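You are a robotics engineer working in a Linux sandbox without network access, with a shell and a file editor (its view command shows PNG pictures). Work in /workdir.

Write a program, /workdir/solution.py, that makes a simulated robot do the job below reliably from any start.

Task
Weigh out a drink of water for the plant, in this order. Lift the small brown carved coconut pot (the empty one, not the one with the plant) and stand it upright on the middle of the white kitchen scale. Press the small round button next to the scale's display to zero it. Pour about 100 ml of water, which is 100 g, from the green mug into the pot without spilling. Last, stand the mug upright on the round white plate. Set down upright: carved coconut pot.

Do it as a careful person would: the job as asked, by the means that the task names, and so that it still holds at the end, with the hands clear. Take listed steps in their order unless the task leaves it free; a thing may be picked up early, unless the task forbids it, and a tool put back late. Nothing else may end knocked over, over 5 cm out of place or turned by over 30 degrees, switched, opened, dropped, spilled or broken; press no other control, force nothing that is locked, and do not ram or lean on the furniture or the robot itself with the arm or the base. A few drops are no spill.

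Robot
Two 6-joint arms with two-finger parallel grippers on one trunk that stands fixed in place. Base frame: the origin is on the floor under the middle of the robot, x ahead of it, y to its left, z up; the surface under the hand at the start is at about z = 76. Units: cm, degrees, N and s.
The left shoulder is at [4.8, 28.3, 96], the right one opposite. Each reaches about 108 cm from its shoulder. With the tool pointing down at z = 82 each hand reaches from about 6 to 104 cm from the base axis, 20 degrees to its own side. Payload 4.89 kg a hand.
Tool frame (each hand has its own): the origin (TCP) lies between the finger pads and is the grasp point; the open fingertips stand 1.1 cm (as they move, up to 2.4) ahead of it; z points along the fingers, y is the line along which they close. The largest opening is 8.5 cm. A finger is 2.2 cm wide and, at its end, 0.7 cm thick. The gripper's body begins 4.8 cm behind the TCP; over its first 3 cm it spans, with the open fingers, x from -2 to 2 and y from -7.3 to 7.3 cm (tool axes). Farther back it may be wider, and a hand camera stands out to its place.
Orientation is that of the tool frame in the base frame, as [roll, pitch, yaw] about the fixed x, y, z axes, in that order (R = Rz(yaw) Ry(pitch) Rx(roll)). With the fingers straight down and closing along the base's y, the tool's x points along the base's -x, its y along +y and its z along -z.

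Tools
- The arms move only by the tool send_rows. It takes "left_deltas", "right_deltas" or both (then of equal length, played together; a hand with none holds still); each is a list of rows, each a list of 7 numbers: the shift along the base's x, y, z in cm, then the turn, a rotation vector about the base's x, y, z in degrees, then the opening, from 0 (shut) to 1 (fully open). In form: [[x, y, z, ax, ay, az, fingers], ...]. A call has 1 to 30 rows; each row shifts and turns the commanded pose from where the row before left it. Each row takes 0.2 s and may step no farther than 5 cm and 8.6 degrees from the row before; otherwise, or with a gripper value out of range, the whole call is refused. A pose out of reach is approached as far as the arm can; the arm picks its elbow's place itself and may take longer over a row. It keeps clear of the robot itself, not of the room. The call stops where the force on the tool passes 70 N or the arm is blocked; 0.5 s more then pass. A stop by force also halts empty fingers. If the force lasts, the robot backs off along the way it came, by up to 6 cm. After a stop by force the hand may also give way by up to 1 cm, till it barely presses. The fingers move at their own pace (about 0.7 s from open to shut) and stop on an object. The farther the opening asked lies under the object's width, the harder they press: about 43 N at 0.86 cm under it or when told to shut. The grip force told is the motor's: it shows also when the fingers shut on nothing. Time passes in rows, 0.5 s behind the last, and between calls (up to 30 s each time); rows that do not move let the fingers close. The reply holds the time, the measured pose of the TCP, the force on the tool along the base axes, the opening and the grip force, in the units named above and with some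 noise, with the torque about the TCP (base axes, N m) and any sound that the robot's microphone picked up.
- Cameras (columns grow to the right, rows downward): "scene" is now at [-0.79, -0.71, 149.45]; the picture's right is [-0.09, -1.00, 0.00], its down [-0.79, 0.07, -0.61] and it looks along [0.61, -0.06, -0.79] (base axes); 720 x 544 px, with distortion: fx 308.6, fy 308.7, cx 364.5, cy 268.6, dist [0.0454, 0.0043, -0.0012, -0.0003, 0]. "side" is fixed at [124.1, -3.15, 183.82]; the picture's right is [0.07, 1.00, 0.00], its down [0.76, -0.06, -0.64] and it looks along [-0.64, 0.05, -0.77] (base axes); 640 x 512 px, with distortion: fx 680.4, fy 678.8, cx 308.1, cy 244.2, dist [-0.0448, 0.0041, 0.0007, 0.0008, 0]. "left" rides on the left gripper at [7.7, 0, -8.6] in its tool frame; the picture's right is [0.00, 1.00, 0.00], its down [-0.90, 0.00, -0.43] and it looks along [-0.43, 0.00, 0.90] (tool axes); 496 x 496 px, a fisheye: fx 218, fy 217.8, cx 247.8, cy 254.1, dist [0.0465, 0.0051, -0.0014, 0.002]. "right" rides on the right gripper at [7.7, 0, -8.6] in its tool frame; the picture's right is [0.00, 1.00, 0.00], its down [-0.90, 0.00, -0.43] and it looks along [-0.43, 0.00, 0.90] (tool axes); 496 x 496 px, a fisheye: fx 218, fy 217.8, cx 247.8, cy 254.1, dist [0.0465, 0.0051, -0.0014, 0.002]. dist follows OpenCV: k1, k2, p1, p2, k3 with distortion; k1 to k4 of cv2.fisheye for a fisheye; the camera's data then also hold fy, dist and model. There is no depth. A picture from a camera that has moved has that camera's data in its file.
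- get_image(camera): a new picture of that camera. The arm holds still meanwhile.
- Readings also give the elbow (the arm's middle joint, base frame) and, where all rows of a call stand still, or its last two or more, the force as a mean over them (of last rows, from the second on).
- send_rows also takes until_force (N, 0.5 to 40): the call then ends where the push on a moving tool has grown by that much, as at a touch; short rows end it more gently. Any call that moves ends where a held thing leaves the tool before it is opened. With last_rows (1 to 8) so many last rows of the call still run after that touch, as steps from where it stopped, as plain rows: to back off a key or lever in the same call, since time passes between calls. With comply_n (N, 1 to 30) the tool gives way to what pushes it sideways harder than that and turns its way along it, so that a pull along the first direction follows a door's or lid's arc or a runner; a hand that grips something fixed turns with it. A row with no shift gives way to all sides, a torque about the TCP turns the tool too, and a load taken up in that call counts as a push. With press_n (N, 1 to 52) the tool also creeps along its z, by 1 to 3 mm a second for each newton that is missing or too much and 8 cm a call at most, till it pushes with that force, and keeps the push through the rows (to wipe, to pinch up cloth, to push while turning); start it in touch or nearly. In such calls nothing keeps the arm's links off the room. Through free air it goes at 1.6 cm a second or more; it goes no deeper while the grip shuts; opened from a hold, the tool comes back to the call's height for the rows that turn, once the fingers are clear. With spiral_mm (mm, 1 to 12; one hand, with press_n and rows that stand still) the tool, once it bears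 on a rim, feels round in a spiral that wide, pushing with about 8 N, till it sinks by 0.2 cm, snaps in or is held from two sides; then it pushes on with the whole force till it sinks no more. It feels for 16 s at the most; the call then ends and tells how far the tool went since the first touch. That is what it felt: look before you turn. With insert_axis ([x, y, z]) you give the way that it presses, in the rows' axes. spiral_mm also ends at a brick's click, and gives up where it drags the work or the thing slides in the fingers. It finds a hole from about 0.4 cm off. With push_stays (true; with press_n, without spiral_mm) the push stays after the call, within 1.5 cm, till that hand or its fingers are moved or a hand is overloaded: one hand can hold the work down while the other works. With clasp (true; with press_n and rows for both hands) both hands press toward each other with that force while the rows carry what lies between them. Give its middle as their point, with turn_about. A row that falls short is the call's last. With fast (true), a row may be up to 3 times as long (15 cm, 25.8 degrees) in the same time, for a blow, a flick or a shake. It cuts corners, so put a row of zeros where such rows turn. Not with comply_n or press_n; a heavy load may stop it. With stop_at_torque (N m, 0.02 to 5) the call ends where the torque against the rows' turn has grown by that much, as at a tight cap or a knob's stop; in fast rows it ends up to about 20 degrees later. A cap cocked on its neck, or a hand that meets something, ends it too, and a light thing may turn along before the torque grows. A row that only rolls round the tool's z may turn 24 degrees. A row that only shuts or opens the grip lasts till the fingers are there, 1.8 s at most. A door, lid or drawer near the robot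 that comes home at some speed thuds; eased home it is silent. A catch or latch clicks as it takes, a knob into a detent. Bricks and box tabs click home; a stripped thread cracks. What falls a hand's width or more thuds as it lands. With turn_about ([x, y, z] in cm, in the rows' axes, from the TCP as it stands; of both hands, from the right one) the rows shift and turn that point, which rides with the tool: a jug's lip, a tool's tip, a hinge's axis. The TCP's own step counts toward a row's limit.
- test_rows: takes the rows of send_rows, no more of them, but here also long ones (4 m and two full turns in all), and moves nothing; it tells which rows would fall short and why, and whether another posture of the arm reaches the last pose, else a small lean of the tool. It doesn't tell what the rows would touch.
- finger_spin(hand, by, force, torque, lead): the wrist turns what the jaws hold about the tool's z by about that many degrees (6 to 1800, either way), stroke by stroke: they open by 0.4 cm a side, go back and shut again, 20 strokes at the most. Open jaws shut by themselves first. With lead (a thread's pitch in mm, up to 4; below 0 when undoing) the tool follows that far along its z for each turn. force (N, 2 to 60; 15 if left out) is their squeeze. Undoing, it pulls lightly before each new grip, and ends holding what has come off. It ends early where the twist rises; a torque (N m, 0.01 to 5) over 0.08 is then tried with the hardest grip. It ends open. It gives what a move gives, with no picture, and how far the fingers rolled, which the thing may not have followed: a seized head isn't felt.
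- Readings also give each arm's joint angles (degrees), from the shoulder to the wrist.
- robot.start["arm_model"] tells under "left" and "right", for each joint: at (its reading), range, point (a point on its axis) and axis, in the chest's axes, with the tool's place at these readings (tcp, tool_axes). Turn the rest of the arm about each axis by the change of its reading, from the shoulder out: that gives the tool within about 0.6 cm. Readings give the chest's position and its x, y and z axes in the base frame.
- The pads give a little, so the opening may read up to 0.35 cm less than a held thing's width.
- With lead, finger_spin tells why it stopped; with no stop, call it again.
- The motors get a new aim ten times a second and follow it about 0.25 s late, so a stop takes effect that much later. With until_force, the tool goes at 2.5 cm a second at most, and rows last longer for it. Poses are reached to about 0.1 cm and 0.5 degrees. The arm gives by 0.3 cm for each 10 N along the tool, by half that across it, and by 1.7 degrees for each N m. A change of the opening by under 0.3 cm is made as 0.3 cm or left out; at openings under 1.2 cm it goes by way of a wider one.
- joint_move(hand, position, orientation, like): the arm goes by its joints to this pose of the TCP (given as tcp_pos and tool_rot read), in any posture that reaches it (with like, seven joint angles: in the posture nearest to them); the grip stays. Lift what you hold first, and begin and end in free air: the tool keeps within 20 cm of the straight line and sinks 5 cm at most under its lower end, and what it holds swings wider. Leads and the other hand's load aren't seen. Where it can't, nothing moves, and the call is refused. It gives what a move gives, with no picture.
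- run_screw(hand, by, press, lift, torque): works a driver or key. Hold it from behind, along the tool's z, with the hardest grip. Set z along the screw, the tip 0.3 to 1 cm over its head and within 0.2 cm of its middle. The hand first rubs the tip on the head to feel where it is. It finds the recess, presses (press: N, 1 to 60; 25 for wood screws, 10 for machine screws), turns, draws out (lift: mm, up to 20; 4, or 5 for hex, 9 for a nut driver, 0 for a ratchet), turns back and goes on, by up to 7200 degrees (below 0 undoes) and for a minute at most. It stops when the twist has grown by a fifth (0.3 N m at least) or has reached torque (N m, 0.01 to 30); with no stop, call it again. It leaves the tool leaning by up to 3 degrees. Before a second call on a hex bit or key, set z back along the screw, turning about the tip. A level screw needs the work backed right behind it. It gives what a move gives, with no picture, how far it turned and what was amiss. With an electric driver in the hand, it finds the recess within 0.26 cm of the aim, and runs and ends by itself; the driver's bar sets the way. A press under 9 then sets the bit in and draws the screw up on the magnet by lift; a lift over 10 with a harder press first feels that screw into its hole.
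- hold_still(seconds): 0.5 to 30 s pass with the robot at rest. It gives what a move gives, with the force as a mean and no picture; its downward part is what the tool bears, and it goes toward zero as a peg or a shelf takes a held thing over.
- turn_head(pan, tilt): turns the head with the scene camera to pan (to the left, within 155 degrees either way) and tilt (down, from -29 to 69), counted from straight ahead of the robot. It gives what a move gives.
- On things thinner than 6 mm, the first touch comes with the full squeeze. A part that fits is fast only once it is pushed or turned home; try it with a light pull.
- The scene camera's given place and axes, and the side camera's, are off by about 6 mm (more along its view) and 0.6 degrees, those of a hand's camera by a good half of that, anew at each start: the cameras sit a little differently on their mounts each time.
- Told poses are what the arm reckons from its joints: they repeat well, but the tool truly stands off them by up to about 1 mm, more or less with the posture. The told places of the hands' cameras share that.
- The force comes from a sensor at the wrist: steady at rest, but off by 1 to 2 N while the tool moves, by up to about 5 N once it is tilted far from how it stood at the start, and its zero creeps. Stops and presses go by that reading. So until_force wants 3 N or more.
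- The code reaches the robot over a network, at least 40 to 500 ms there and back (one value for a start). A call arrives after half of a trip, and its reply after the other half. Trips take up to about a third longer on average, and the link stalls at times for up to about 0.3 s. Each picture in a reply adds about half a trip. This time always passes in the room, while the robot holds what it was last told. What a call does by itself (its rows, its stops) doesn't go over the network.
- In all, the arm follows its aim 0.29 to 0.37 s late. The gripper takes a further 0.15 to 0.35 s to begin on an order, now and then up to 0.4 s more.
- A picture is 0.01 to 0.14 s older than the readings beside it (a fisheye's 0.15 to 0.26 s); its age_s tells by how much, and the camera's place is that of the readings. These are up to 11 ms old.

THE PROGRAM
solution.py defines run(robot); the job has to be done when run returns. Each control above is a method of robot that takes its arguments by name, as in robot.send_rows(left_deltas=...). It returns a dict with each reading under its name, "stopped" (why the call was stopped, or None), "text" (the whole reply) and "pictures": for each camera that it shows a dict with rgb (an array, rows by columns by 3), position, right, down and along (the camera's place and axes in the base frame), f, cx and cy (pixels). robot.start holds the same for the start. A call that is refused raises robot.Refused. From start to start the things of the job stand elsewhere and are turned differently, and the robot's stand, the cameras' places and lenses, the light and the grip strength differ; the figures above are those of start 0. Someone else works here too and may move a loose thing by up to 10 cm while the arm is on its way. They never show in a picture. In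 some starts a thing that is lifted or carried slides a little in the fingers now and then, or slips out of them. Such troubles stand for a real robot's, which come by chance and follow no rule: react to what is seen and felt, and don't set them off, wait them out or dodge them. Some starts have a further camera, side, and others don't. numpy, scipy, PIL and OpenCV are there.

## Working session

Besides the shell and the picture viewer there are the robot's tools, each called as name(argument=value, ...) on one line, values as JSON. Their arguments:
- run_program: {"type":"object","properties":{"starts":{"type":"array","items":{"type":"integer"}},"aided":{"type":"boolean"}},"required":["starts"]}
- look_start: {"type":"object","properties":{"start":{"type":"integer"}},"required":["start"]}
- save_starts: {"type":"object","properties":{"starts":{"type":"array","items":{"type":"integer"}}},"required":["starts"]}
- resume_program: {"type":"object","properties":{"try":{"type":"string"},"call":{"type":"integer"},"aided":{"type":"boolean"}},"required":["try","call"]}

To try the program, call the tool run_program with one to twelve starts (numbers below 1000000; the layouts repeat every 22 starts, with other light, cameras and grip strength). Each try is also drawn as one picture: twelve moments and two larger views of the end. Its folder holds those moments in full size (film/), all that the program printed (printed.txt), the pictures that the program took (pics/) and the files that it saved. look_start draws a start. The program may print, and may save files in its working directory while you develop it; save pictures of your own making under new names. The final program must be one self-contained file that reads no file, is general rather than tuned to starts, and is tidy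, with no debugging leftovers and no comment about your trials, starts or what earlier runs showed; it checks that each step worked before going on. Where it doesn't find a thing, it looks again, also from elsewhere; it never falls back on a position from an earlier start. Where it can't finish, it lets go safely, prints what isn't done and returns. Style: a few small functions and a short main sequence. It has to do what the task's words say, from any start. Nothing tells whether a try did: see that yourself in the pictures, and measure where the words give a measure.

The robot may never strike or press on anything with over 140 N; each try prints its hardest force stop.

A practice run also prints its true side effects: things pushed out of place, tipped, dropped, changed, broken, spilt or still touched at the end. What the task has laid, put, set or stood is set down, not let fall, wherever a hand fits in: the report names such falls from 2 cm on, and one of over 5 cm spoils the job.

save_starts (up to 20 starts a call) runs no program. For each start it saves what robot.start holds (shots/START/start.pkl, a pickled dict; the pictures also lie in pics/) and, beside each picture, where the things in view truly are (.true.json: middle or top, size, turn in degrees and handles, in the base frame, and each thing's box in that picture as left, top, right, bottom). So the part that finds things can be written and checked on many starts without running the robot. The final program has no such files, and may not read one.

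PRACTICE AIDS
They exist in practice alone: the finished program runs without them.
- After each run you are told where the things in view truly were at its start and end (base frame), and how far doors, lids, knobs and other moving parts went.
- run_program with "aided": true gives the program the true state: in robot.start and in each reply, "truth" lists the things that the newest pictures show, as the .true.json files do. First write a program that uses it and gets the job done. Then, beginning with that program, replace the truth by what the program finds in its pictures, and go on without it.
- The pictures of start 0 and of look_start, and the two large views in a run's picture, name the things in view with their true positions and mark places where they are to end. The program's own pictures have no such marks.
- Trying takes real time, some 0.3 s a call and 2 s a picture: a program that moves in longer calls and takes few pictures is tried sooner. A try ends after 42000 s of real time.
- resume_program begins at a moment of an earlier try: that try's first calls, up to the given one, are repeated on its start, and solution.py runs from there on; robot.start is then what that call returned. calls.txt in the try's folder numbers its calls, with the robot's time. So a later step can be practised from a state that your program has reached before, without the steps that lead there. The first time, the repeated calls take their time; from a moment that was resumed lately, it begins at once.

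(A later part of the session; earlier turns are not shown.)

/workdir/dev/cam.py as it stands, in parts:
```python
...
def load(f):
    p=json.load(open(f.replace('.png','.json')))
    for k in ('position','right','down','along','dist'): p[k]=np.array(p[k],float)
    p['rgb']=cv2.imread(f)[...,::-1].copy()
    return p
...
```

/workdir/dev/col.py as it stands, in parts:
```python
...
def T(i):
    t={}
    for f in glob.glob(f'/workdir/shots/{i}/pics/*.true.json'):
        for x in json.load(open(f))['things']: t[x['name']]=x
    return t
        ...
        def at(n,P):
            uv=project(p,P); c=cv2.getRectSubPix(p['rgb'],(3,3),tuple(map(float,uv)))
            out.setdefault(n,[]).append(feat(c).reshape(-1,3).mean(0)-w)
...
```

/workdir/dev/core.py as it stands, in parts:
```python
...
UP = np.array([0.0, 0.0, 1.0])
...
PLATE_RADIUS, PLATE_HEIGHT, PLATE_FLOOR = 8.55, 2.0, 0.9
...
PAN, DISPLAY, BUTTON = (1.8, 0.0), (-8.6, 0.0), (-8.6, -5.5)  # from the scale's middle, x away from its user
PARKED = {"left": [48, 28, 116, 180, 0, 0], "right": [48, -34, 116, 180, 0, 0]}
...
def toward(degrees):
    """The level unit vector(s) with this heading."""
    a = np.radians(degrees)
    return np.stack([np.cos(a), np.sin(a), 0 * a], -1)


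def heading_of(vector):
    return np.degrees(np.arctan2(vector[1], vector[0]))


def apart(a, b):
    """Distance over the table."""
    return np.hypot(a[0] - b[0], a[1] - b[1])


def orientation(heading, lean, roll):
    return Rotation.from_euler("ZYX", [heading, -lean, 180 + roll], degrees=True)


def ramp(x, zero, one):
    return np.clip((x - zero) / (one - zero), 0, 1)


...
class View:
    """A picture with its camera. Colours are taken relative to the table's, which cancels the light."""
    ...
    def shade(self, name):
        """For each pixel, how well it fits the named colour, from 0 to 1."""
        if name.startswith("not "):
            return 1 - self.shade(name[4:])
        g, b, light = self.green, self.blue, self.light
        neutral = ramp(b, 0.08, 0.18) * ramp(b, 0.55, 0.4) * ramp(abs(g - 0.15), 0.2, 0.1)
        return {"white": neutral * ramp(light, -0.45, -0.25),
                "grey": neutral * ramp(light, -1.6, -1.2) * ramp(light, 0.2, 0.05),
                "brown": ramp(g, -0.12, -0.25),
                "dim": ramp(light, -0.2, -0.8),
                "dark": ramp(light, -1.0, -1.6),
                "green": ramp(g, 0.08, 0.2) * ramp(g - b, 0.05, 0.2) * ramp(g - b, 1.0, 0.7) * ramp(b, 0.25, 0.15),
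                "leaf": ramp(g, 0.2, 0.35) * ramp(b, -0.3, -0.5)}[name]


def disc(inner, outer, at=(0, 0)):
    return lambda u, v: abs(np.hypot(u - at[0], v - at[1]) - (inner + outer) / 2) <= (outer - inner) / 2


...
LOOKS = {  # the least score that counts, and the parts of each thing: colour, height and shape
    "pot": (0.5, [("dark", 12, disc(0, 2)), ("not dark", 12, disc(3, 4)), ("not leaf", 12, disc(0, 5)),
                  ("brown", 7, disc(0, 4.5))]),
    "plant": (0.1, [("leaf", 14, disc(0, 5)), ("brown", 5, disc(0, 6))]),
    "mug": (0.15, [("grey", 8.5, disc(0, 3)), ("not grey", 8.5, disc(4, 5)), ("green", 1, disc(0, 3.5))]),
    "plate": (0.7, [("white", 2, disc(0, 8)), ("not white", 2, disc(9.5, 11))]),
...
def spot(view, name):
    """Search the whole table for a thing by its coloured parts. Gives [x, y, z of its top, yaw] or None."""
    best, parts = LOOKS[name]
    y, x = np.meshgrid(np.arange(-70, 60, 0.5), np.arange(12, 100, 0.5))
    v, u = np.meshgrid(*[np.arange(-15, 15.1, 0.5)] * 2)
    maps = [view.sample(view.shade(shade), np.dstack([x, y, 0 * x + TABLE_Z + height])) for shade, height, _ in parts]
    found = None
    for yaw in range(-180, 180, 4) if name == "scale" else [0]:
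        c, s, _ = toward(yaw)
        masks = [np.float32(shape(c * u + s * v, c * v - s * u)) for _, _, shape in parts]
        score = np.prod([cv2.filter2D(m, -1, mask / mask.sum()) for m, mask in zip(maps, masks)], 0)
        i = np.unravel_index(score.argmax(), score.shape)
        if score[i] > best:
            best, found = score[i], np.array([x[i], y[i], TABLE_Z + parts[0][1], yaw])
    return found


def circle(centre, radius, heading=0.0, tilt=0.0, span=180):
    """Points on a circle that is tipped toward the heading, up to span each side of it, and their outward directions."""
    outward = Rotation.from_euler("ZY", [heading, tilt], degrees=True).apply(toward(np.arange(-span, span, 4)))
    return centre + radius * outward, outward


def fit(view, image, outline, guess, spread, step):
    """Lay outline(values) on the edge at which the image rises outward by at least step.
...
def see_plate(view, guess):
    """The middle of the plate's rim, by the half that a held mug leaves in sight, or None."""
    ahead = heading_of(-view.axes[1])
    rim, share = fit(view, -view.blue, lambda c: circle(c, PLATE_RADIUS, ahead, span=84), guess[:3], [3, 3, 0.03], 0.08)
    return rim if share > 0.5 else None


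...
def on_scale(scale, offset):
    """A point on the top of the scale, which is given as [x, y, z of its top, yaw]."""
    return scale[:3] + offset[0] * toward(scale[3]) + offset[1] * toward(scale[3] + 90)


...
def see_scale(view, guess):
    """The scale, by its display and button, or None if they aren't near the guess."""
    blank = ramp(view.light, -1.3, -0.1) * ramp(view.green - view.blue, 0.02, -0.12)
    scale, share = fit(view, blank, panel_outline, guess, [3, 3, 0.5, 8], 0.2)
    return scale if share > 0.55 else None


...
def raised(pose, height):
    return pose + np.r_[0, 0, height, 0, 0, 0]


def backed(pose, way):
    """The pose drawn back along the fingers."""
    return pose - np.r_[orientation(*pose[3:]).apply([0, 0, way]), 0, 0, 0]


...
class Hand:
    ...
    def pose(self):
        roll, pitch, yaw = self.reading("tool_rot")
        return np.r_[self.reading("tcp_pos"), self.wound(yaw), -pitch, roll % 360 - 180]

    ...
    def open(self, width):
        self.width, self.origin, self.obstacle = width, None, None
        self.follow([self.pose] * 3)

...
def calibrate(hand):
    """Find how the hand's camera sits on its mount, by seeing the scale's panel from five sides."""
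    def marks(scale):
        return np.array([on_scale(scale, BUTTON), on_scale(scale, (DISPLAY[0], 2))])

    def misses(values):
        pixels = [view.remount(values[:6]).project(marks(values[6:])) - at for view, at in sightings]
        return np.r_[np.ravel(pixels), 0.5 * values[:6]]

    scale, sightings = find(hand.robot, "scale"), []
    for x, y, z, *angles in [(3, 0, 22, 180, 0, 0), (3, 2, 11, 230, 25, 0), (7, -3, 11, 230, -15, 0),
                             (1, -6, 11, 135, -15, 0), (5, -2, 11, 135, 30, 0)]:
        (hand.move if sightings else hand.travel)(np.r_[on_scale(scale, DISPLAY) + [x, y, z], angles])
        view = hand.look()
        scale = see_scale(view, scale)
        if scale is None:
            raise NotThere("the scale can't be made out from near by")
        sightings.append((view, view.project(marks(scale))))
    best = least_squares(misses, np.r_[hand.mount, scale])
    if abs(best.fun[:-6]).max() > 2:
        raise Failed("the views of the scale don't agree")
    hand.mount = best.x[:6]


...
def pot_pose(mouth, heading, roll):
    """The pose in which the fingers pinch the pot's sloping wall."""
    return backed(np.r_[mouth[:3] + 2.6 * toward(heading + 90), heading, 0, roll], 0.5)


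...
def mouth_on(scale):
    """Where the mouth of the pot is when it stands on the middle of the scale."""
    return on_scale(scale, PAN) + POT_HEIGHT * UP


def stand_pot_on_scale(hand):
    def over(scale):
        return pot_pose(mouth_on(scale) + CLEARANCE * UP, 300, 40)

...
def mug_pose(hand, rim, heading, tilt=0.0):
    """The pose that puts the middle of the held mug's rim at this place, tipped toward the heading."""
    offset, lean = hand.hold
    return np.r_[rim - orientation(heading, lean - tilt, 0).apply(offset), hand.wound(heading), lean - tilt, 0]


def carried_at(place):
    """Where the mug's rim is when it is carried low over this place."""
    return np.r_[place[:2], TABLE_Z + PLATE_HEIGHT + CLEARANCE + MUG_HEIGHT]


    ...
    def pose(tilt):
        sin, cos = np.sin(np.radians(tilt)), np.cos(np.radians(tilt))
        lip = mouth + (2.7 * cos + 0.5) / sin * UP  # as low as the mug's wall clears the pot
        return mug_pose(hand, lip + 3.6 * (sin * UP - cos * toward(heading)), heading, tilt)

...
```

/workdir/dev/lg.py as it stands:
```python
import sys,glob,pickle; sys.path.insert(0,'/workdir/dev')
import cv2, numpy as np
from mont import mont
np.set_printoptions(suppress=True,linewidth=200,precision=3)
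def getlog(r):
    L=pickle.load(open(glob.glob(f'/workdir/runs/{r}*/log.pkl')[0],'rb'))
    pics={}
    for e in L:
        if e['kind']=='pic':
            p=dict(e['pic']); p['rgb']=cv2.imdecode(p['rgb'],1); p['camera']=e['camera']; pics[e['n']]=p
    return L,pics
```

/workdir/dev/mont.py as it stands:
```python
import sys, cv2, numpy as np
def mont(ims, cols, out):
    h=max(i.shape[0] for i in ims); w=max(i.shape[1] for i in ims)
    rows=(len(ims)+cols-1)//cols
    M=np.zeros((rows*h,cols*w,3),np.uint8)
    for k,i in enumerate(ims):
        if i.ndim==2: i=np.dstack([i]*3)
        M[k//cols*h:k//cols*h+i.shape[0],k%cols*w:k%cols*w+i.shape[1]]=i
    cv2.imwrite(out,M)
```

```bash
cd /workdir/dev; cat > t_new2.py <<'E'
from lg import *
import core,time
from core import *
from col import T
runs=['012_start1','012_start3','012_start4','012_start5','012_start6','012_start7']
LP=[getlog(r) for r in runs]
rng=np.random.default_rng(0)
for name,rad,span in (('tab',8.6,84),('tab',8.75,84),('tab',8.85,84)):
    out=[];ab=[]
    for L,P in LP:
        e=[e for e in L if e['kind']=='see_plate'][0]; v=View(P[e['n']],e['mount']); ah=heading_of(-v.axes[1])
        im=ramp(v.blue+v.green,0.3,0.1)
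        for k in range(3):
            g=e['true']+np.r_[rng.uniform(-2.2,2.2,2),0]
            r,s=fit(v,im,lambda c:circle(c,rad,ah,span=span),g,[3,3,.03],.3); out.append([apart(r,e['true']),s])
        for k in range(3):
            g=e['true']+6.5*toward(rng.uniform(0,360))
            r,s=fit(v,im,lambda c:circle(c,rad,ah,span=span),g,[3,3,.03],.3); ab.append([apart(r,e['true']),s])
    out=np.array(out); ab=np.array(ab); print(name,rad,'\n err',out[:,0].round(1),'\n share',out[:,1].round(2),'\n far',ab[:,0].round(0),ab[:,1].round(2))
def box(at,hu,hv): return lambda u,v:(abs(u-at[0])<=hu)&(abs(v-at[1])<=hv)
base=LOOKS['scale'][1]
views=[]
for L,P in LP:
    sc=[e for e in L if e['kind']=='see_scale' and e['result'] is not None][-1]
    views+=[(View(P[sc['n']+2]),sc['true'])]
for i in range(0,40,2):
    S=pickle.load(open(f'../shots/{i}/start.pkl','rb')); t=T(i)['kitchen scale pan']
    views+=[(View(S['pictures']['scene']),np.r_[np.array(t['top'])-1.8*toward(t['yaw']+90),0])]
for nm,parts in (('base',base),('disp',base+[('not white',1.8,box(DISPLAY,0.8,2.6)),('white',1.8,box((-6,0),0.8,7))])):
    LOOKS['scale']=(0.02,parts); o=np.array([spot(v,'scale')-t for v,t in views]); print(nm); print(o[:,[0,1,3]].T.round(1))
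mont([np.uint8(255*ramp(v.blue+v.green,.3,.1)) for v in [View(P[[e for e in L if e['kind']=='see_plate'][0]['n']]) for L,P in LP]],6,'m1.png')
cv2.imwrite('m1.png',cv2.resize(cv2.imread('m1.png'),None,fx=.6,fy=.6))
E
python3 t_new2.py
```

```text
tab 8.6 
 err [0.1 0.1 0.1 0.1 0.1 0.1 0.1 0.1 0.1 0.1 0.1 0.1 0.1 0.1 0.1 0.2 0.2 0.2] 
 share [1.   1.   1.   1.   1.   1.   1.   1.   1.   1.   1.   1.   1.   0.98 1.   1.   1.   1.  ] 
 far [5. 5. 6. 6. 4. 8. 4. 9. 4. 4. 5. 7. 6. 5. 6. 4. 7. 6.] [0.05 0.26 0.07 0.05 0.43 0.05 0.07 0.1  0.12 0.26 0.07 0.07 0.05 0.05 0.   0.05 0.38 0.05]
tab 8.75 
 err [0.2 0.2 0.2 0.3 0.3 0.3 0.2 0.2 0.2 0.3 0.3 0.3 0.3 0.3 0.3 0.4 0.4 0.4] 
 share [0.79 0.83 0.81 0.74 0.69 0.74 0.76 0.76 0.76 0.88 0.9  0.9  0.74 0.74 0.76 0.83 0.79 0.83] 
 far [5. 6. 4. 5. 5. 4. 7. 4. 4. 7. 4. 4. 7. 4. 7. 4. 8. 7.] [0.07 0.05 0.07 0.07 0.05 0.38 0.14 0.05 0.36 0.12 0.07 0.26 0.02 0.05 0.33 0.05 0.05 0.33]
tab 8.85 
 err [0.3 0.3 0.3 0.4 0.4 0.4 0.3 0.3 0.3 0.4 0.4 0.4 0.4 0.4 0.4 0.5 0.5 0.5] 
 share [0.67 0.71 0.71 0.67 0.64 0.69 0.69 0.69 0.71 0.71 0.74 0.74 0.62 0.69 0.67 0.74 0.74 0.74] 
 far [5. 6. 5. 4. 7. 7. 4. 4. 7. 5. 3. 4. 4. 5. 5. 5. 8. 8.] [0.26 0.05 0.24 0.07 0.02 0.05 0.4  0.07 0.02 0.05 0.38 0.07 0.05 0.05 0.05 0.05 0.05 0.05]
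base
[[-1.  -3.  -1.  -1.5  1.   1.  -1.5  1.  -1.   0.5 -1.   1.   1.  -0.5  1.  -2.   1.   0.5 -1.5 -0.5  0.5  0.  -2.5 -1.5 -1.   0.5]
 [ 1.   1.5  1.   1.  -2.   0.5  1.5 -1.5  1.  -1.5 -1.  -1.5  0.5  0.5  0.5  1.  -2.   0.5  1.5 -1.  -0.5  0.   1.   0.5  0.   1. ]
 [ 4.  -8.   4.   0.  -4.   0.   4.  -4.   4.   0.   4.  -4.   0.   4.   4.   4.  -4.   4.   4.  -4.  -4.   4.   4.   4.   4.   4. ]]
disp
[[-52.5  -4.   -4.5  -5.   -3.    1.  -52.5   0.5  -0.5   0.5  -0.5   1.    1.  -53.   -2.5 -52.5   0.5  -3.   -1.5  -1.    0.    0.5  -5.5  -1.   -1.    0.5]
 [-51.5   2.5   1.5   1.5  -0.5   0.5 -54.   -1.    0.5  -1.5  -2.   -1.5   0.5 -53.    1.  -51.5  -1.5   1.    1.5   0.    0.   -0.5   1.    0.    0.    1. ]
 [ -8.    0.    4.    4.    0.    0.  -20.    0.    0.    0.    0.   -4.    0.   -8.    4.   -8.    0.    4.    4.    4.    0.    0.    0.    0.    4.    4. ]]
```

View /workdir/dev/m1.png

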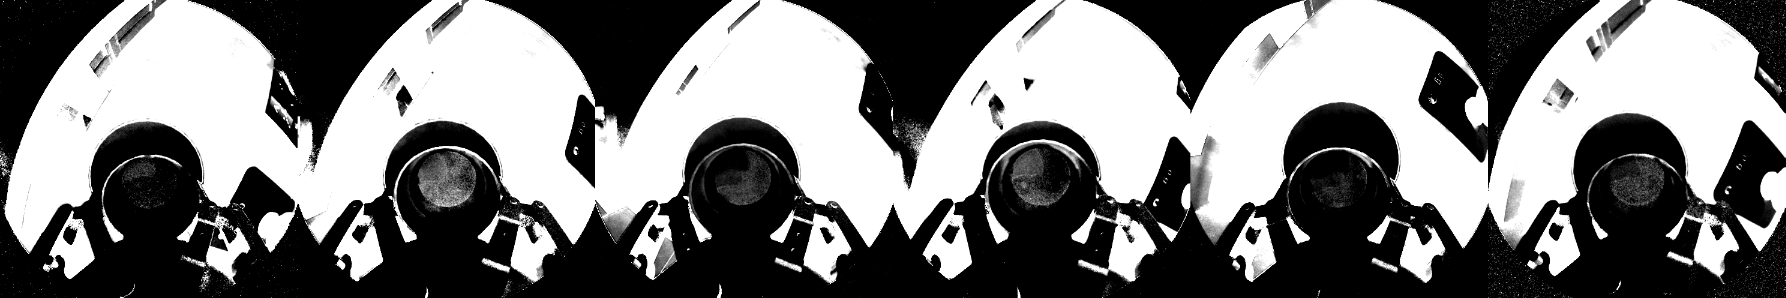

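```bash
cd /workdir/dev; python3 - <<'E'
s=open('core.py').read()
s=s.replace('''    rim, share = fit(view, -view.blue, lambda c: circle(c, PLATE_RADIUS, ahead, span=84), guess[:3], [3, 3, 0.03], 0.08)
    return rim if share > 0.5 else None''','''    rim, share = fit(view, view.shade("wood"), lambda c: circle(c, PLATE_RADIUS, ahead, span=84),
                     guess[:3], [3, 3, 0.03], 0.3)
    return rim if share > 0.6 else None''')
s=s.replace('''                "brown": ramp(g, -0.12, -0.25),
''','''                "blank": ramp(light, -1.3, -0.1) * ramp(g - b, 0.02, -0.12),
                "wood": ramp(g + b, 0.3, 0.1),
                "brown": ramp(g, -0.12, -0.25),
''')
s=s.replace('''    blank = ramp(view.light, -1.3, -0.1) * ramp(view.green - view.blue, 0.02, -0.12)
    scale, share = fit(view, blank, panel_outline''','''    scale, share = fit(view, view.shade("blank"), panel_outline''')
open('core.py','w').write(s)
E
cat > t_new3.py <<'E'
from lg import *
import core,time,inspect
from core import *
from col import T
src=inspect.getsource(spot).replace('return found','return np.r_[found,best] if found is not None else np.zeros(5)'); exec(src)
runs=['012_start1','012_start3','012_start4','012_start5','012_start6','012_start7']
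def box(at,hu,hv): return lambda u,v:(abs(u-at[0])<=hu)&(abs(v-at[1])<=hv)
base=LOOKS['scale'][1]
views=[]
for L,P in map(getlog,runs):
    sc=[e for e in L if e['kind']=='see_scale' and e['result'] is not None][-1]
    views+=[(P[sc['n']+2],sc['true'])]
for i in range(0,40):
    S=pickle.load(open(f'../shots/{i}/start.pkl','rb')); t=T(i)['kitchen scale pan']
    views+=[(S['pictures']['scene'],np.r_[np.array(t['top'])-1.8*toward(t['yaw']+90),0])]
for nm,parts in (('base',base),('disp',base[:2]+[('not blank',1.8,box(DISPLAY,1,2.6)),('dim',1.8,disc(0,.8,BUTTON)),('white',1.8,disc(1.3,2,BUTTON)),('white',1.8,box((-6,0),0.6,7))]),
   ('disp2',base[:2]+[('dim',1.8,box(DISPLAY,1,2.6)),('dim',1.8,disc(0,.8,BUTTON)),('white',1.8,box((-6,0),0.6,7)),('white',1.8,box((-8.6,5.5),1,2))])):
    LOOKS['scale']=(0.001,parts); o=np.array([spot(View(v),'scale')-np.r_[t,0] for v,t in views]); print(nm); print(' '.join(f'{np.hypot(*e[:2]):.1f}/{e[3]:.0f}/{e[4]:.2f}' for e in o))
E
python3 t_new3.py
```

```text
base
1.4/4/0.32 3.4/-8/0.37 1.4/4/0.44 1.8/0/0.50 2.2/-4/0.44 1.1/0/0.49 2.1/4/0.48 1.4/4/0.53 1.8/-4/0.71 1.6/4/0.52 1.4/4/0.67 2.1/4/0.67 1.6/0/0.62 1.1/4/0.65 1.4/4/0.68 1.1/4/0.69 1.8/-4/0.63 1.1/-4/0.69 1.1/0/0.67 1.0/0/0.51 0.7/4/0.67 1.4/4/0.58 1.1/4/0.59 0.7/0/0.57 2.2/4/0.68 0.5/4/0.49 2.2/-4/0.65 1.1/4/0.61 0.7/4/0.63 1.1/4/0.63 2.1/4/0.69 1.0/0/0.60 1.1/-4/0.63 0.5/0/0.58 0.7/-4/0.74 0.7/4/0.53 0.0/4/0.55 0.7/0/0.57 2.7/4/0.59 1.1/-4/0.58 1.6/4/0.68 0.7/-4/0.70 1.0/4/0.59 0.5/0/0.61 1.1/4/0.61 1.5/4/0.56
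disp
0.5/-4/0.20 0.5/-4/0.30 0.5/-4/0.37 1.8/0/0.38 2.2/-4/0.39 1.1/0/0.40 0.7/-4/0.37 0.5/-4/0.38 1.8/-4/0.60 1.0/0/0.39 0.7/0/0.55 2.1/4/0.50 1.6/0/0.57 1.1/0/0.55 1.6/0/0.53 0.5/0/0.52 1.8/-4/0.57 1.1/-4/0.61 1.1/0/0.62 1.0/0/0.42 0.0/0/0.56 0.7/0/0.47 1.6/-4/0.52 0.7/0/0.47 1.6/0/0.48 0.5/4/0.43 1.6/0/0.54 0.7/-4/0.54 1.1/-4/0.49 1.1/0/0.50 1.4/0/0.55 1.6/-4/0.51 1.0/4/0.52 0.5/0/0.44 0.7/-4/0.62 0.0/0/0.40 0.7/0/0.46 0.0/-4/0.46 1.6/-4/0.46 1.1/-4/0.52 1.0/0/0.57 1.4/0/0.60 1.0/4/0.49 0.5/0/0.55 1.1/4/0.53 1.1/0/0.44
disp2
78.3/156/0.26 78.6/-24/0.29 8.5/136/0.27 75.3/156/0.27 6.6/116/0.24 8.2/124/0.25 78.7/144/0.29 78.0/144/0.22 75.6/132/0.22 77.9/-24/0.28 3.0/-8/0.20 4.0/-8/0.19 3.2/-8/0.19 76.0/-4/0.25 4.6/-12/0.20 78.7/-176/0.29 65.9/124/0.18 82.6/144/0.29 76.8/-24/0.27 79.7/156/0.27 78.4/144/0.27 78.3/144/0.29 1.6/-8/0.16 74.3/144/0.22 75.3/144/0.30 3.4/-8/0.16 83.2/-36/0.30 74.6/144/0.23 75.6/-4/0.24 3.8/-8/0.20 77.1/132/0.18 79.0/144/0.29 76.0/132/0.20 2.7/-8/0.19 74.3/-16/0.23 64.4/124/0.19 77.5/144/0.24 82.9/132/0.33 77.9/132/0.24 79.0/132/0.20 75.8/-20/0.22 3.5/-8/0.19 72.5/132/0.18 3.2/-8/0.18 2.0/-8/0.17 72.8/132/0.22
```

run_program(starts=[8,9,10,11], aided=true)

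```text
start 8: the program ran to its end; ended at 66 s after 42 calls; force stops 0; side effects: none; picture: runs/013_start8/film.png
truly, at the start (base frame, cm): carved coconut bowl middle [63.8, 15.2, 82.3], turned 180.0 degrees; kitchen scale pan top [66.8, -10.0, 77.8], turned -90.0 degrees; kitchen scale tare button middle [56.4, -15.5, 77.9], slid to -0.0 (shut 0.0, open 0.2); mug middle [44.3, 2.5, 80.3], turned 172.0 degrees; dessert plate middle [50.4, -38.8, 77.0], turned 14.0 degrees; jade plant middle [61.0, 27.5, 85.4], turned 180.0 degrees; kitchen scale middle [65.0, -10.0, 76.9], turned -90.0 degrees; glass table mat middle [70.0, 22.3, 76.2], turned 180.0 degrees; lighter middle [73.6, 23.5, 76.9], turned -138.0 degrees
truly, at the end (base frame, cm): carved coconut bowl middle [63.8, 15.2, 82.3], turned 180.0 degrees; kitchen scale pan top [66.8, -10.0, 77.8], turned -90.0 degrees; kitchen scale tare button middle [56.4, -15.5, 77.9], slid to -0.0 (shut 0.0, open 0.2); mug middle [44.3, 2.5, 80.3], turned 172.0 degrees; dessert plate middle [50.4, -38.8, 77.0], turned 14.0 degrees; kitchen scale middle [65.0, -10.0, 76.9], turned -90.0 degrees; glass table mat middle [70.0, 22.3, 76.2], turned 180.0 degrees; lighter middle [73.6, 23.5, 76.9], turned -138.0 degrees; jade plant middle [61.0, 27.5, 85.4], turned 180.0 degrees
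truly, parts that move: kitchen scale tare button slides from 0 (shut) to 2 (open) mm: -0 at the start, -0 to -0 on the way, -0 at the end
Not done: stand the pot on the scale; zero the scale; pour the water and stand the mug on the plate. Reason: the left hand was stopped on its way.
real 120 robot 66.0

start 9: the program ran to its end; ended at 66 s after 43 calls; force stops 0; side effects: none; picture: runs/013_start9/film.png
truly, at the start (base frame, cm): carved coconut bowl middle [63.8, 20.2, 82.3], turned -180.0 degrees; kitchen scale pan top [66.8, -5.0, 77.8], turned -90.0 degrees; kitchen scale tare button middle [56.4, -10.5, 77.9], slid to -0.0 (shut 0.0, open 0.2); mug middle [42.8, 8.7, 80.3], turned -9.0 degrees; dessert plate middle [53.7, -24.8, 77.0], turned -177.0 degrees; jade plant middle [61.0, 32.5, 85.4], turned -180.0 degrees; kitchen scale middle [65.0, -5.0, 76.9], turned -90.0 degrees
truly, at the end (base frame, cm): carved coconut bowl middle [63.8, 20.2, 82.3], turned -180.0 degrees; kitchen scale pan top [66.8, -5.0, 77.8], turned -90.0 degrees; kitchen scale tare button middle [56.4, -10.5, 77.9], slid to -0.0 (shut 0.0, open 0.2); mug middle [42.8, 8.7, 80.3], turned -9.0 degrees; dessert plate middle [53.7, -24.8, 77.0], turned -177.0 degrees; kitchen scale middle [65.0, -5.0, 76.9], turned -90.0 degrees; glass table mat middle [70.0, 27.3, 76.2], turned -180.0 degrees; jade plant middle [61.0, 32.5, 85.4], turned -180.0 degrees; lighter middle [73.6, 28.5, 76.9], turned -138.0 degrees
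truly, parts that move: kitchen scale tare button slides from 0 (shut) to 2 (open) mm: -0 at the start, -0 to -0 on the way, -0 at the end
Not done: stand the pot on the scale; zero the scale; pour the water and stand the mug on the plate. Reason: the left hand was stopped on its way.
real 121 robot 66.2

start 10: the program ran to its end; ended at 72 s after 43 calls; force stops 0; side effects: none; picture: runs/013_start10/film.png
truly, at the start (base frame, cm): carved coconut bowl middle [63.8, 15.2, 82.3], turned 180.0 degrees; kitchen scale pan top [66.8, -10.0, 77.8], turned -90.0 degrees; kitchen scale tare button middle [56.4, -15.5, 77.9], slid to -0.0 (shut 0.0, open 0.2); mug middle [46.2, 4.2, 80.3], turned 95.0 degrees; dessert plate middle [54.3, -37.1, 77.0], turned -58.0 degrees; jade plant middle [61.0, 27.5, 85.4], turned 180.0 degrees; kitchen scale middle [65.0, -10.0, 76.9], turned -90.0 degrees
truly, at the end (base frame, cm): carved coconut bowl middle [63.8, 15.2, 82.3], turned 180.0 degrees; kitchen scale pan top [66.8, -10.0, 77.8], turned -90.0 degrees; kitchen scale tare button middle [56.4, -15.5, 77.9], slid to -0.0 (shut 0.0, open 0.2); mug middle [46.2, 4.2, 80.3], turned 95.0 degrees; dessert plate middle [54.3, -37.1, 77.0], turned -58.0 degrees; kitchen scale middle [65.0, -10.0, 76.9], turned -90.0 degrees; glass table mat middle [70.0, 22.3, 76.2], turned 180.0 degrees; lighter middle [73.6, 23.5, 76.9], turned -138.0 degrees; jade plant middle [61.0, 27.5, 85.4], turned 180.0 degrees
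truly, parts that move: kitchen scale tare button slides from 0 (shut) to 2 (open) mm: -0 at the start, -0 to -0 on the way, -0 at the end
Not done: stand the pot on the scale; zero the scale; pour the water and stand the mug on the plate. Reason: the left hand was stopped on its way.
real 125 robot 71.9

start 11: the program ran to its end; ended at 79 s after 44 calls; force stops 0; side effects: none; picture: runs/013_start11/film.png
truly, at the start (base frame, cm): carved coconut bowl middle [63.8, 20.2, 82.3], turned 180.0 degrees; kitchen scale pan top [66.8, -5.0, 77.8], turned -90.0 degrees; kitchen scale tare button middle [56.4, -10.5, 77.9], slid to -0.0 (shut 0.0, open 0.2); mug middle [31.6, 9.7, 80.3], turned 93.0 degrees; dessert plate middle [38.0, -22.2, 77.0], turned 27.0 degrees; jade plant middle [61.0, 32.5, 85.4], turned 180.0 degrees; glass table mat middle [70.0, 27.3, 76.2], turned 180.0 degrees; lighter middle [73.6, 28.5, 76.9], turned -138.0 degrees
truly, at the end (base frame, cm): carved coconut bowl middle [63.8, 20.2, 82.3], turned 180.0 degrees; kitchen scale pan top [66.8, -5.0, 77.8], turned -90.0 degrees; kitchen scale tare button middle [56.4, -10.5, 77.9], slid to -0.0 (shut 0.0, open 0.2); mug middle [31.6, 9.7, 80.3], turned 93.0 degrees; dessert plate middle [38.0, -22.2, 77.0], turned 27.0 degrees; kitchen scale middle [65.0, -5.0, 76.9], turned -90.0 degrees; glass table mat middle [70.0, 27.3, 76.2], turned 180.0 degrees; jade plant middle [61.0, 32.5, 85.4], turned 180.0 degrees; lighter middle [73.6, 28.5, 76.9], turned -138.0 degrees
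truly, parts that move: kitchen scale tare button slides from 0 (shut) to 2 (open) mm: -0 at the start, -0 to -0 on the way, -0 at the end
Not done: stand the pot on the scale; zero the scale; pour the water and stand the mug on the plate. Reason: the left hand was stopped on its way.
real 142 robot 78.7
```

```bash
cd /workdir/dev; python3 - <<'E'
from lg import *
L,P=getlog('013_start8')
for e in [e for e in L if e['kind']=='call'][-3:]:
    a=e['args']; k=[k for k in a if 'deltas' in k]
    print(e['call'],len(a[k[0]]),np.array(a[k[0]]).sum(0)); print('\n'.join(l[:330] for l in e['text'].split('\n') if not l.startswith(('right','chest','head','left_mom','left_gr'))))
E
```

```text
Traceback (most recent call last):
  File "<stdin>", line 5, in <module>
IndexError: list index out of range
```

```bash
cd /workdir/dev; cat > lastcalls.py <<'E'
from lg import *
L,P=getlog(sys.argv[1]); C=[e for e in L if e['kind']=='call' and e['call']=='send_rows']
for e in eval('C['+sys.argv[2]+']'):
    a=e['args']; k=[k for k in a if 'deltas' in k][0]; h=k[:-7]; o='right' if h=='left' else 'left'
    print('>>',e['n'],k,len(a[k]),np.array(a[k]).sum(0)[:6]); print(' ; '.join(l[:330] for l in e['text'].split('\n') if not l.startswith((o,'chest','head',h+'_mom',h+'_gra'))))
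E
python3 lastcalls.py 013_start8 -3:
```

```text
>> 11 left_deltas 9 [ 4.027  3.694  0.128 31.918 31.863  0.1  ]
time: 62.0 ; left_tcp_pos: [61.45, -12.05, 88.67] ; left_tool_rot: [-179.8, -29.3, 135.0] ; left_contact_force: [-0.7, 0.0, -0.1] ; left_gripper_width: 8.5 ; left_joint angles: [35.7, 75.1, 0.0, 3.6, 49.7, 94.3, -8.2] ; left_elbow: [39.01, 17.49, 106.92] ; left joints allow a turn about the tool's z of: [160.0, -180.0]
>> 12 left_deltas 3 [0. 0. 0. 0. 0. 0.]
time: 65.0 ; left_tcp_pos: [61.44, -12.01, 88.72] ; left_tool_rot: [-179.8, -29.3, 135.0] ; left_contact_force: [0.2, 0.0, 0.4] ; left_mean force: [-0.11, -0.21, 0.21] ; left_gripper_width: 8.5 ; left_joint angles: [35.7, 75.0, 0.0, 3.8, 49.8, 94.3, -8.2] ; left_elbow: [38.91, 17.5, 107.0] ; left joints allow a turn about the tool's z of: [160.0, -180.0]
>> 12 left_deltas 5 [ 1.743 -1.718  4.36   0.     0.     0.   ]
time: 66.0 ; left_tcp_pos: [61.45, -12.02, 88.92] ; left_tool_rot: [-179.7, -29.2, 135.0] ; left_contact_force: [0.3, -0.3, -0.2] ; left_gripper_width: 8.5 ; left_joint angles: [35.7, 75.2, 0.0, 3.0, 49.2, 94.3, -8.2] ; left_elbow: [39.01, 17.5, 106.79] ; left hand out of reach, approached as far as the arm can: row 1 (row 1: joint 3 at its end (1 is at the shoulder); short by 0.4 cm and 0.0 degrees) ; left joints allow a turn about the tool's z of: [160.0, -180.0]
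```

```bash
cd /workdir/dev; python3 - <<'E'
import pickle,numpy as np
S=pickle.load(open('../shots/8/start.pkl','rb'))
m=S['arm_model']; print(m.keys() if isinstance(m,dict) else type(m)); print(m['left']); 
import glob
print([ (np.round(pickle.load(open(f'../shots/{i}/start.pkl','rb'))['chest position'],0).tolist()) for i in range(0,40,3)])
E
```

```text
dict_keys(['left', 'right'])
{'at': [8.38, -1.43, 0.0, 91.64, 90.18, 90.02, 8.36], 'range': [[-170.0, 170.0], [-95.0, 112.0], [0.0, 0.0], [2.0, 164.0], [-66.0, 273.0], [-170.0, 170.0], [-175.0, 175.0]], 'point': [[6.0, 42.0, 0.0], [3.99, 28.35, 0.0], [3.99, 28.35, 0.0], [4.85, 41.46, 42.49], [43.63, 35.75, 42.34], [41.78, 23.19, 42.34], [51.67, 21.73, 32.34]], 'axis': [[0.0, 0.0, -1.0], [0.1457, 0.9893, 0.0], [0.0, 0.0, 0.0], [0.1457, 0.9893, 0.0], [-0.1457, -0.9893, 0.0], [0.9893, -0.1457, -0.0006], [0.0005, -0.0004, 1.0]], 'slides': [False, False, False, False, False, False, False], 'tcp': [51.66, 21.74, 18.13], 'tool_axes': [[-1.0, 0.0004, 0.0005], [0.0004, 1.0, 0.0004], [-0.0005, 0.0004, -1.0]]}
[[-0.0, -0.0, 96.0], [0.0, 0.0, 96.0], [-0.0, 0.0, 96.0], [-0.0, -0.0, 96.0], [-0.0, -0.0, 96.0], [0.0, 0.0, 96.0], [-0.0, 0.0, 96.0], [0.0, -0.0, 96.0], [-0.0, 0.0, 96.0], [-0.0, 0.0, 96.0], [-0.0, -0.0, 96.0], [-0.0, -0.0, 96.0], [-0.0, -0.0, 96.0], [0.0, -0.0, 96.0]]
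```

```bash
cd /workdir/dev; cat > kin.py <<'E'
from lg import *
from core import *
from col import T
S0=pickle.load(open('/workdir/shots/8/start.pkl','rb')); M=S0['arm_model']
def fk(h,q):
    m=M[h]; p=np.array(m['tcp'],float); R=np.array(m['tool_axes']).T; J=[]
    Rc=np.eye(3); tc=np.zeros(3); ax=[]; pt=[]
    for i in (0,1,3,4,5,6):
        a=np.array(m['axis'][i]); o=np.array(m['point'][i]); ax.append(Rc@a); pt.append(Rc@o+tc)
        Ri=cv2.Rodrigues(a*np.radians(q[len(ax)-1]-m['at'][i]))[0]
        tc=tc+Rc@(o-Ri@o); Rc=Rc@Ri
    P=Rc@p+tc
    return P+[0,0,96],Rc@R,np.array([np.r_[np.cross(a,P-o)/20,a] for a,o in zip(ax,pt)]).T,np.array(pt)+[0,0,96]
def q0(h): return np.array(M[h]['at'])[[0,1,3,4,5,6]]
def lim(h): return np.array(M[h]['range'])[[0,1,3,4,5,6]]
def ik(h,pose,q):
    Rt=orientation(*pose[3:]).as_matrix(); lo,hi=lim(h).T
    for _ in range(40):
        P,R,J,_=fk(h,q); e=np.r_[(pose[:3]-P)/20,cv2.Rodrigues(Rt@R.T)[0].ravel()]
        if np.linalg.norm(e)<1e-3: break
        q=np.clip(q+np.degrees(J.T@np.linalg.solve(J@J.T+2e-3*np.eye(6),e)),lo,hi)
    return q,np.linalg.norm(e)*20
def path(h,poses,n=6):
    q=q0(h); cur=np.array(PARKED[h],float); q,_=ik(h,cur,q); out=[]
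    for p in poses:
        p=np.array(p,float); worst=999; err=0
        for s in np.linspace(cur,p,n+1)[1:]:
            q,e=ik(h,s,q); lo,hi=lim(h).T; mg=np.minimum(q-lo,hi-q); err=max(err,e)
            if mg.min()<worst: worst=mg.min(); j=mg.argmin()
        out.append((int(worst),int(j),round(err,1))); cur=p
    return out
def fmt(o): return ' '.join(f'{w}j{j}'+(f'!{e}' if e>0.15 else '') for w,j,e in o)
def up(p): return np.r_[p[:2],max(p[2],100),p[3:]]
if __name__=='__main__':
    lay={}
    for i in range(22):
        t=T(i); lay[i]=dict(scale=np.r_[np.array(t['kitchen scale pan']['top'])-[1.8,0,0],0],pot=t['carved coconut bowl']['centre'])
    print(sorted({(l['scale'][0],l['scale'][1],*l['pot'][:2]) for l in lay.values()}))
    for sx,sy in ((60,-5),(60,-15),(65,-10),(65,-15),(70,-20)):
        sc=np.array([sx,sy,77.8,0]); print('scale',sx,sy)
        for h in ('left','right'):
            ps=[np.r_[on_scale(sc,DISPLAY)+[x,y,z],a] for x,y,z,*a in [(3, 0, 22, 180, 0, 0), (3, 2, 11, 230, 25, 0), (7, -3, 11, 230, -15, 0),(1, -6, 11, 135, -15, 0), (5, -2, 11, 135, 30, 0)]]
            print('  calib',h,fmt(path(h,ps)))
        for hd in (225,250,280,300):
            p=pot_pose(mouth_on(sc)+1.4*UP,hd,40); print('  put',hd,fmt(path('left',[pot_pose(np.array([62,15,91.]),280,40),p,backed(p,6),backed(p,11),up(backed(p,11))])))
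E
python3 kin.py
```

```text
[(np.float64(60.0), np.float64(-5.0), 58.8, 20.2), (np.float64(65.0), np.float64(-15.0), 63.8, 10.2), (np.float64(65.0), np.float64(-10.0), 63.8, 15.2), (np.float64(65.0), np.float64(-5.0), 63.8, 20.2)]
scale 60 -5
  calib left 67j2 73j2 65j4 65j4 44j2
  calib right 64j2 71j4 54j2 50j2 54j2
  put 225 43j2 48j2 55j2 52j2 52j2
  put 250 43j2 49j2 58j2 55j2 55j2
  put 280 43j2 45j5 42j5 40j5 40j5
  put 300 43j2 21j5 17j5 14j5 14j5
scale 60 -15
  calib left 61j2 61j2 55j2 61j2 0j2!5.1
  calib right 61j2 64j2 47j2 41j2 46j2
  put 225 43j2 49j2 68j2 64j2 64j2
  put 250 43j2 50j2 67j4 66j4 66j4
  put 280 43j2 38j5 36j5 33j5 33j5
  put 300 43j2 14j5 10j5 7j5 7j5
scale 65 -10
  calib left 62j2 61j2 57j2 63j2 0j2!2.8
  calib right 65j2 69j4 58j2 52j2 57j2
  put 225 43j2 50j2 68j2 64j2 64j2
  put 250 43j2 51j2 71j4 67j2 67j2
  put 280 43j2 44j5 42j5 40j5 40j5
  put 300 43j2 20j5 17j5 14j5 14j5
scale 65 -15
  calib left 52j2 52j2 45j2 52j2 0j2!54.3
  calib right 64j2 68j4 54j2 48j2 53j2
  put 225 43j2 50j2 69j1 70j2 70j2
  put 250 43j2 51j2 68j1 68j4 68j4
  put 280 43j2 41j5 39j5 36j5 36j5
  put 300 43j2 17j5 13j5 11j5 11j5
scale 70 -20
  calib left 26j2 24j2 3j2 24j2 0j2!59.4
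  calib right 65j2 66j4 60j2 52j2 57j2
  put 225 43j2 52j2 61j1 68j1 74j1
  put 250 43j2 53j2 59j1 66j1 67j4
  put 280 43j2 41j5 38j5 36j5 36j5
  put 300 43j2 16j5 13j5 11j5 11j5
```

```bash
cd /workdir/dev; sed -i 's/(3, 2, 11, 230, 25, 0), (7, -3, 11, 230, -15, 0),/(3, 2, 11, 230, 30, 0), (7, -3, 11, 230, -15, 0),/; s/(5, -2, 11, 135, 30, 0)\]:/(2, -3, 11, 150, 8, 0)]:/; s/CLEARANCE \* UP, 300, 40)/CLEARANCE * UP, 290, 40)/' core.py; cat > kin2.py <<'E'
from kin import *
class H:
    name='right'; wound=Hand.wound
    hold=(orientation(0,25,0).inv().apply([0,0,2.7]),25)
h=H()
for sx,sy in ((60,-5),(65,-5),(65,-15),(70,-20),(72,2),(52,-10)):
    sc=np.array([sx,sy,77.8,0]); print('scale',sx,sy)
    for a in ('left','right'):
        ps=[np.r_[on_scale(sc,DISPLAY)+[x,y,z],a] for x,y,z,*a in [(3, 0, 22, 180, 0, 0), (3, 2, 11, 230, 30, 0), (7, -3, 11, 230, -15, 0),(1, -6, 11, 135, -15, 0), (2, -3, 11, 150, 8, 0)]]
        print('  calib',a,fmt(path(a,ps+[backed(ps[-1],5),up(backed(ps[-1],5))])),end='')
    m=mouth_on(sc)
    def pose(tilt):
        sin, cos = np.sin(np.radians(tilt)), np.cos(np.radians(tilt))
        return mug_pose(h, m + (2.7 * cos + 0.5) / sin * UP + 3.6 * (sin * UP - cos * toward(90)), 90, tilt)
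    print('\n  pour',fmt(path('right',[mug_pose(h,carried_at(m-14*toward(90)),90),mug_pose(h,m-11*toward(90)+5.7*UP,90),pose(30),pose(60),pose(70),pose(80)])))
for x,y in ((58.8,20.2),(63.8,10.2),(63.8,20.2),(73.8,20.2),(73.8,10),(70,28),(50,20),(54,10),(66,30)):
    print('pot',x,y,end=': ')
    for hd in (225,260,280,300):
        g=pot_pose(np.array([x,y,88.2]),hd,36); print(hd,fmt(path('left',[up(backed(g,4.5)),backed(g,4.5),g,pot_pose(np.array([x,y,91]),hd,40)])[-3:]),end=' | ')
    print()
for x,y in ((33,-7),(33,-39),(57,-39),(25,-15),(65,-45),(45,-48),(40,0)):
    p=mug_pose(h,carried_at(np.array([x,y])),120); print('plate',x,y,fmt(path('right',[p,raised(p,-3),backed(p,11),up(backed(p,11))])))
E
python3 kin2.py; cat > kin3.py <<'E'
from kin import *
for x,y in ((30,10),(30,-17),(49,11),(49,-17),(40,0),(22,5),(40,20),(55,18)):
    print('mug',x,y,end=': ')
    for hd in (72,90,110,140,180,220,260,290,320,340,360,380,394):
        g=np.r_[x,y,81.8,hd,25,0]; o=path('right',[np.r_[x+6,y,96.5,180,0,0],backed(g,13),g],4)[1:]
        w=min(o); print(f"{hd}:{w[0]}j{w[1]}"+('!' if max(e[2] for e in o)>.15 else ''),end=' ')
    print()
E
python3 kin3.py
```

```text
scale 60 -5
  calib left 67j2 73j2 65j4 65j4 70j2 70j2 64j2  calib right 64j2 68j2 54j2 50j2 53j2 62j2 66j2
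  pour 54j2 54j2 61j2 50j4 43j4 35j5
scale 65 -5
  calib left 68j2 68j2 65j4 65j4 67j2 62j2 55j2  calib right 65j2 58j2 62j2 56j2 59j2 70j2 74j2
  pour 62j2 63j2 66j5 49j4 42j4 35j4
scale 65 -15
  calib left 52j2 51j2 45j2 52j2 47j2 40j2 31j2  calib right 64j2 66j4 54j2 48j2 50j2 62j2 66j2
  pour 60j2 61j2 66j2 47j4 39j4 32j4
scale 70 -20
  calib left 26j2 23j2 3j2 24j2 12j2 0j2!11.3 0j2!17.5  calib right 65j2 63j4 60j2 52j2 55j2 68j2 72j2
  pour 66j2 70j2 74j2 46j4 37j4 29j4
scale 72 2
  calib left 67j2 63j2 65j4 66j4 65j2 59j2 52j2  calib right 61j2 20j2 37j2 65j4 69j4 68j2 62j2
  pour 67j2 73j1 53j2 28j2 10j2 0j2!16.3
scale 52 -10
  calib left 66j2 66j2 65j4 65j4 69j2 73j2 67j2  calib right 56j2 59j2 39j2 35j2 38j2 47j2 51j2
  pour 39j2 40j2 46j2 49j4 43j4 35j5
pot 58.8 20.2: 225 34j2 34j2 35j2 | 260 33j2 33j2 35j2 | 280 37j2 37j2 38j2 | 300 40j5 41j5 43j5 | 
pot 63.8 10.2: 225 47j2 48j2 49j2 | 260 48j2 48j2 50j2 | 280 53j2 53j2 54j2 | 300 32j5 33j5 35j5 | 
pot 63.8 20.2: 225 41j2 42j2 43j2 | 260 40j2 41j2 42j2 | 280 44j2 44j2 45j2 | 300 42j5 43j5 44j5 | 
pot 73.8 20.2: 225 58j2 58j2 59j2 | 260 56j2 56j2 58j2 | 280 59j2 59j2 61j2 | 300 45j5 45j5 47j5 | 
pot 73.8 10: 225 63j2 64j2 65j2 | 260 63j2 64j2 65j2 | 280 59j5 59j5 60j5 | 300 36j5 37j5 38j5 | 
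pot 70 28: 225 49j2 50j2 51j2 | 260 46j2 46j2 48j2 | 280 48j2 48j2 50j2 | 300 52j5 52j5 53j5 | 
pot 50 20: 225 21j2 22j2 22j2 | 260 21j2 22j2 23j2 | 280 26j2 26j2 26j2 | 300 32j2 32j2 32j2 | 
pot 54 10: 225 33j2 34j2 35j2 | 260 36j2 36j2 37j2 | 280 41j2 41j2 41j2 | 300 26j5 27j5 29j5 | 
pot 66 30: 225 43j2 43j2 44j2 | 260 39j2 39j2 40j2 | 280 41j2 41j2 42j2 | 300 45j2 46j2 46j2 | 
plate 33 -7 29j2 27j2 28j2 37j2
plate 33 -39 20j2 17j2 20j2 35j2
plate 57 -39 55j2 53j2 55j2 67j2
plate 25 -15 13j2 11j2 13j2 26j2
plate 65 -45 64j2 69j2 71j2 73j2
plate 45 -48 39j2 38j2 40j2 53j2
plate 40 0 44j2 43j2 43j2 50j2
mug 30 10: 72:17j5 90:35j2 110:40j2 140:50j2 180:63j2 220:70j2 260:69j2 290:61j4 320:55j4 340:52j2 360:46j2 380:30j5 394:14j5 
mug 30 -17: 72:2j2 90:6j2 110:12j2 140:22j2 180:31j2 220:35j2 260:32j2 290:26j2 320:17j2 340:11j2 360:6j2 380:0j5! 394:0j5! 
mug 49 11: 72:30j5 90:50j5 110:64j2 140:69j2 180:53j2 220:35j2 260:42j2 290:55j2 320:54j4 340:56j4 360:38j5 380:16j5 394:1j5 
mug 49 -17: 72:28j2 90:33j2 110:39j2 140:49j2 180:58j2 220:60j2 260:53j2 290:45j2 320:36j2 340:30j2 360:11j5 380:0j5! 394:0j5! 
mug 40 0: 72:30j2 90:34j2 110:39j2 140:49j2 180:62j2 220:68j2 260:65j4 290:57j4 320:49j2 340:43j2 360:36j5 380:13j5 394:0j5! 
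mug 22 5: 72:14j5 90:23j2 110:27j2 140:36j2 180:48j2 220:57j2 260:58j2 290:56j2 320:48j2 340:42j2 360:36j2 380:30j2 394:19j5 
mug 40 20: 72:18j5 90:37j5 110:60j5 140:67j2 180:52j2 220:27j2 260:27j2 290:45j2 320:55j4 340:55j4 360:49j5 380:27j5 394:12j5 
mug 55 18: 72:28j5 90:47j5 110:48j2 140:44j2 180:9j2 220:0j1! 260:0j2! 290:18j2 320:34j2 340:40j2 360:38j5 380:16j5 394:2j5 
```

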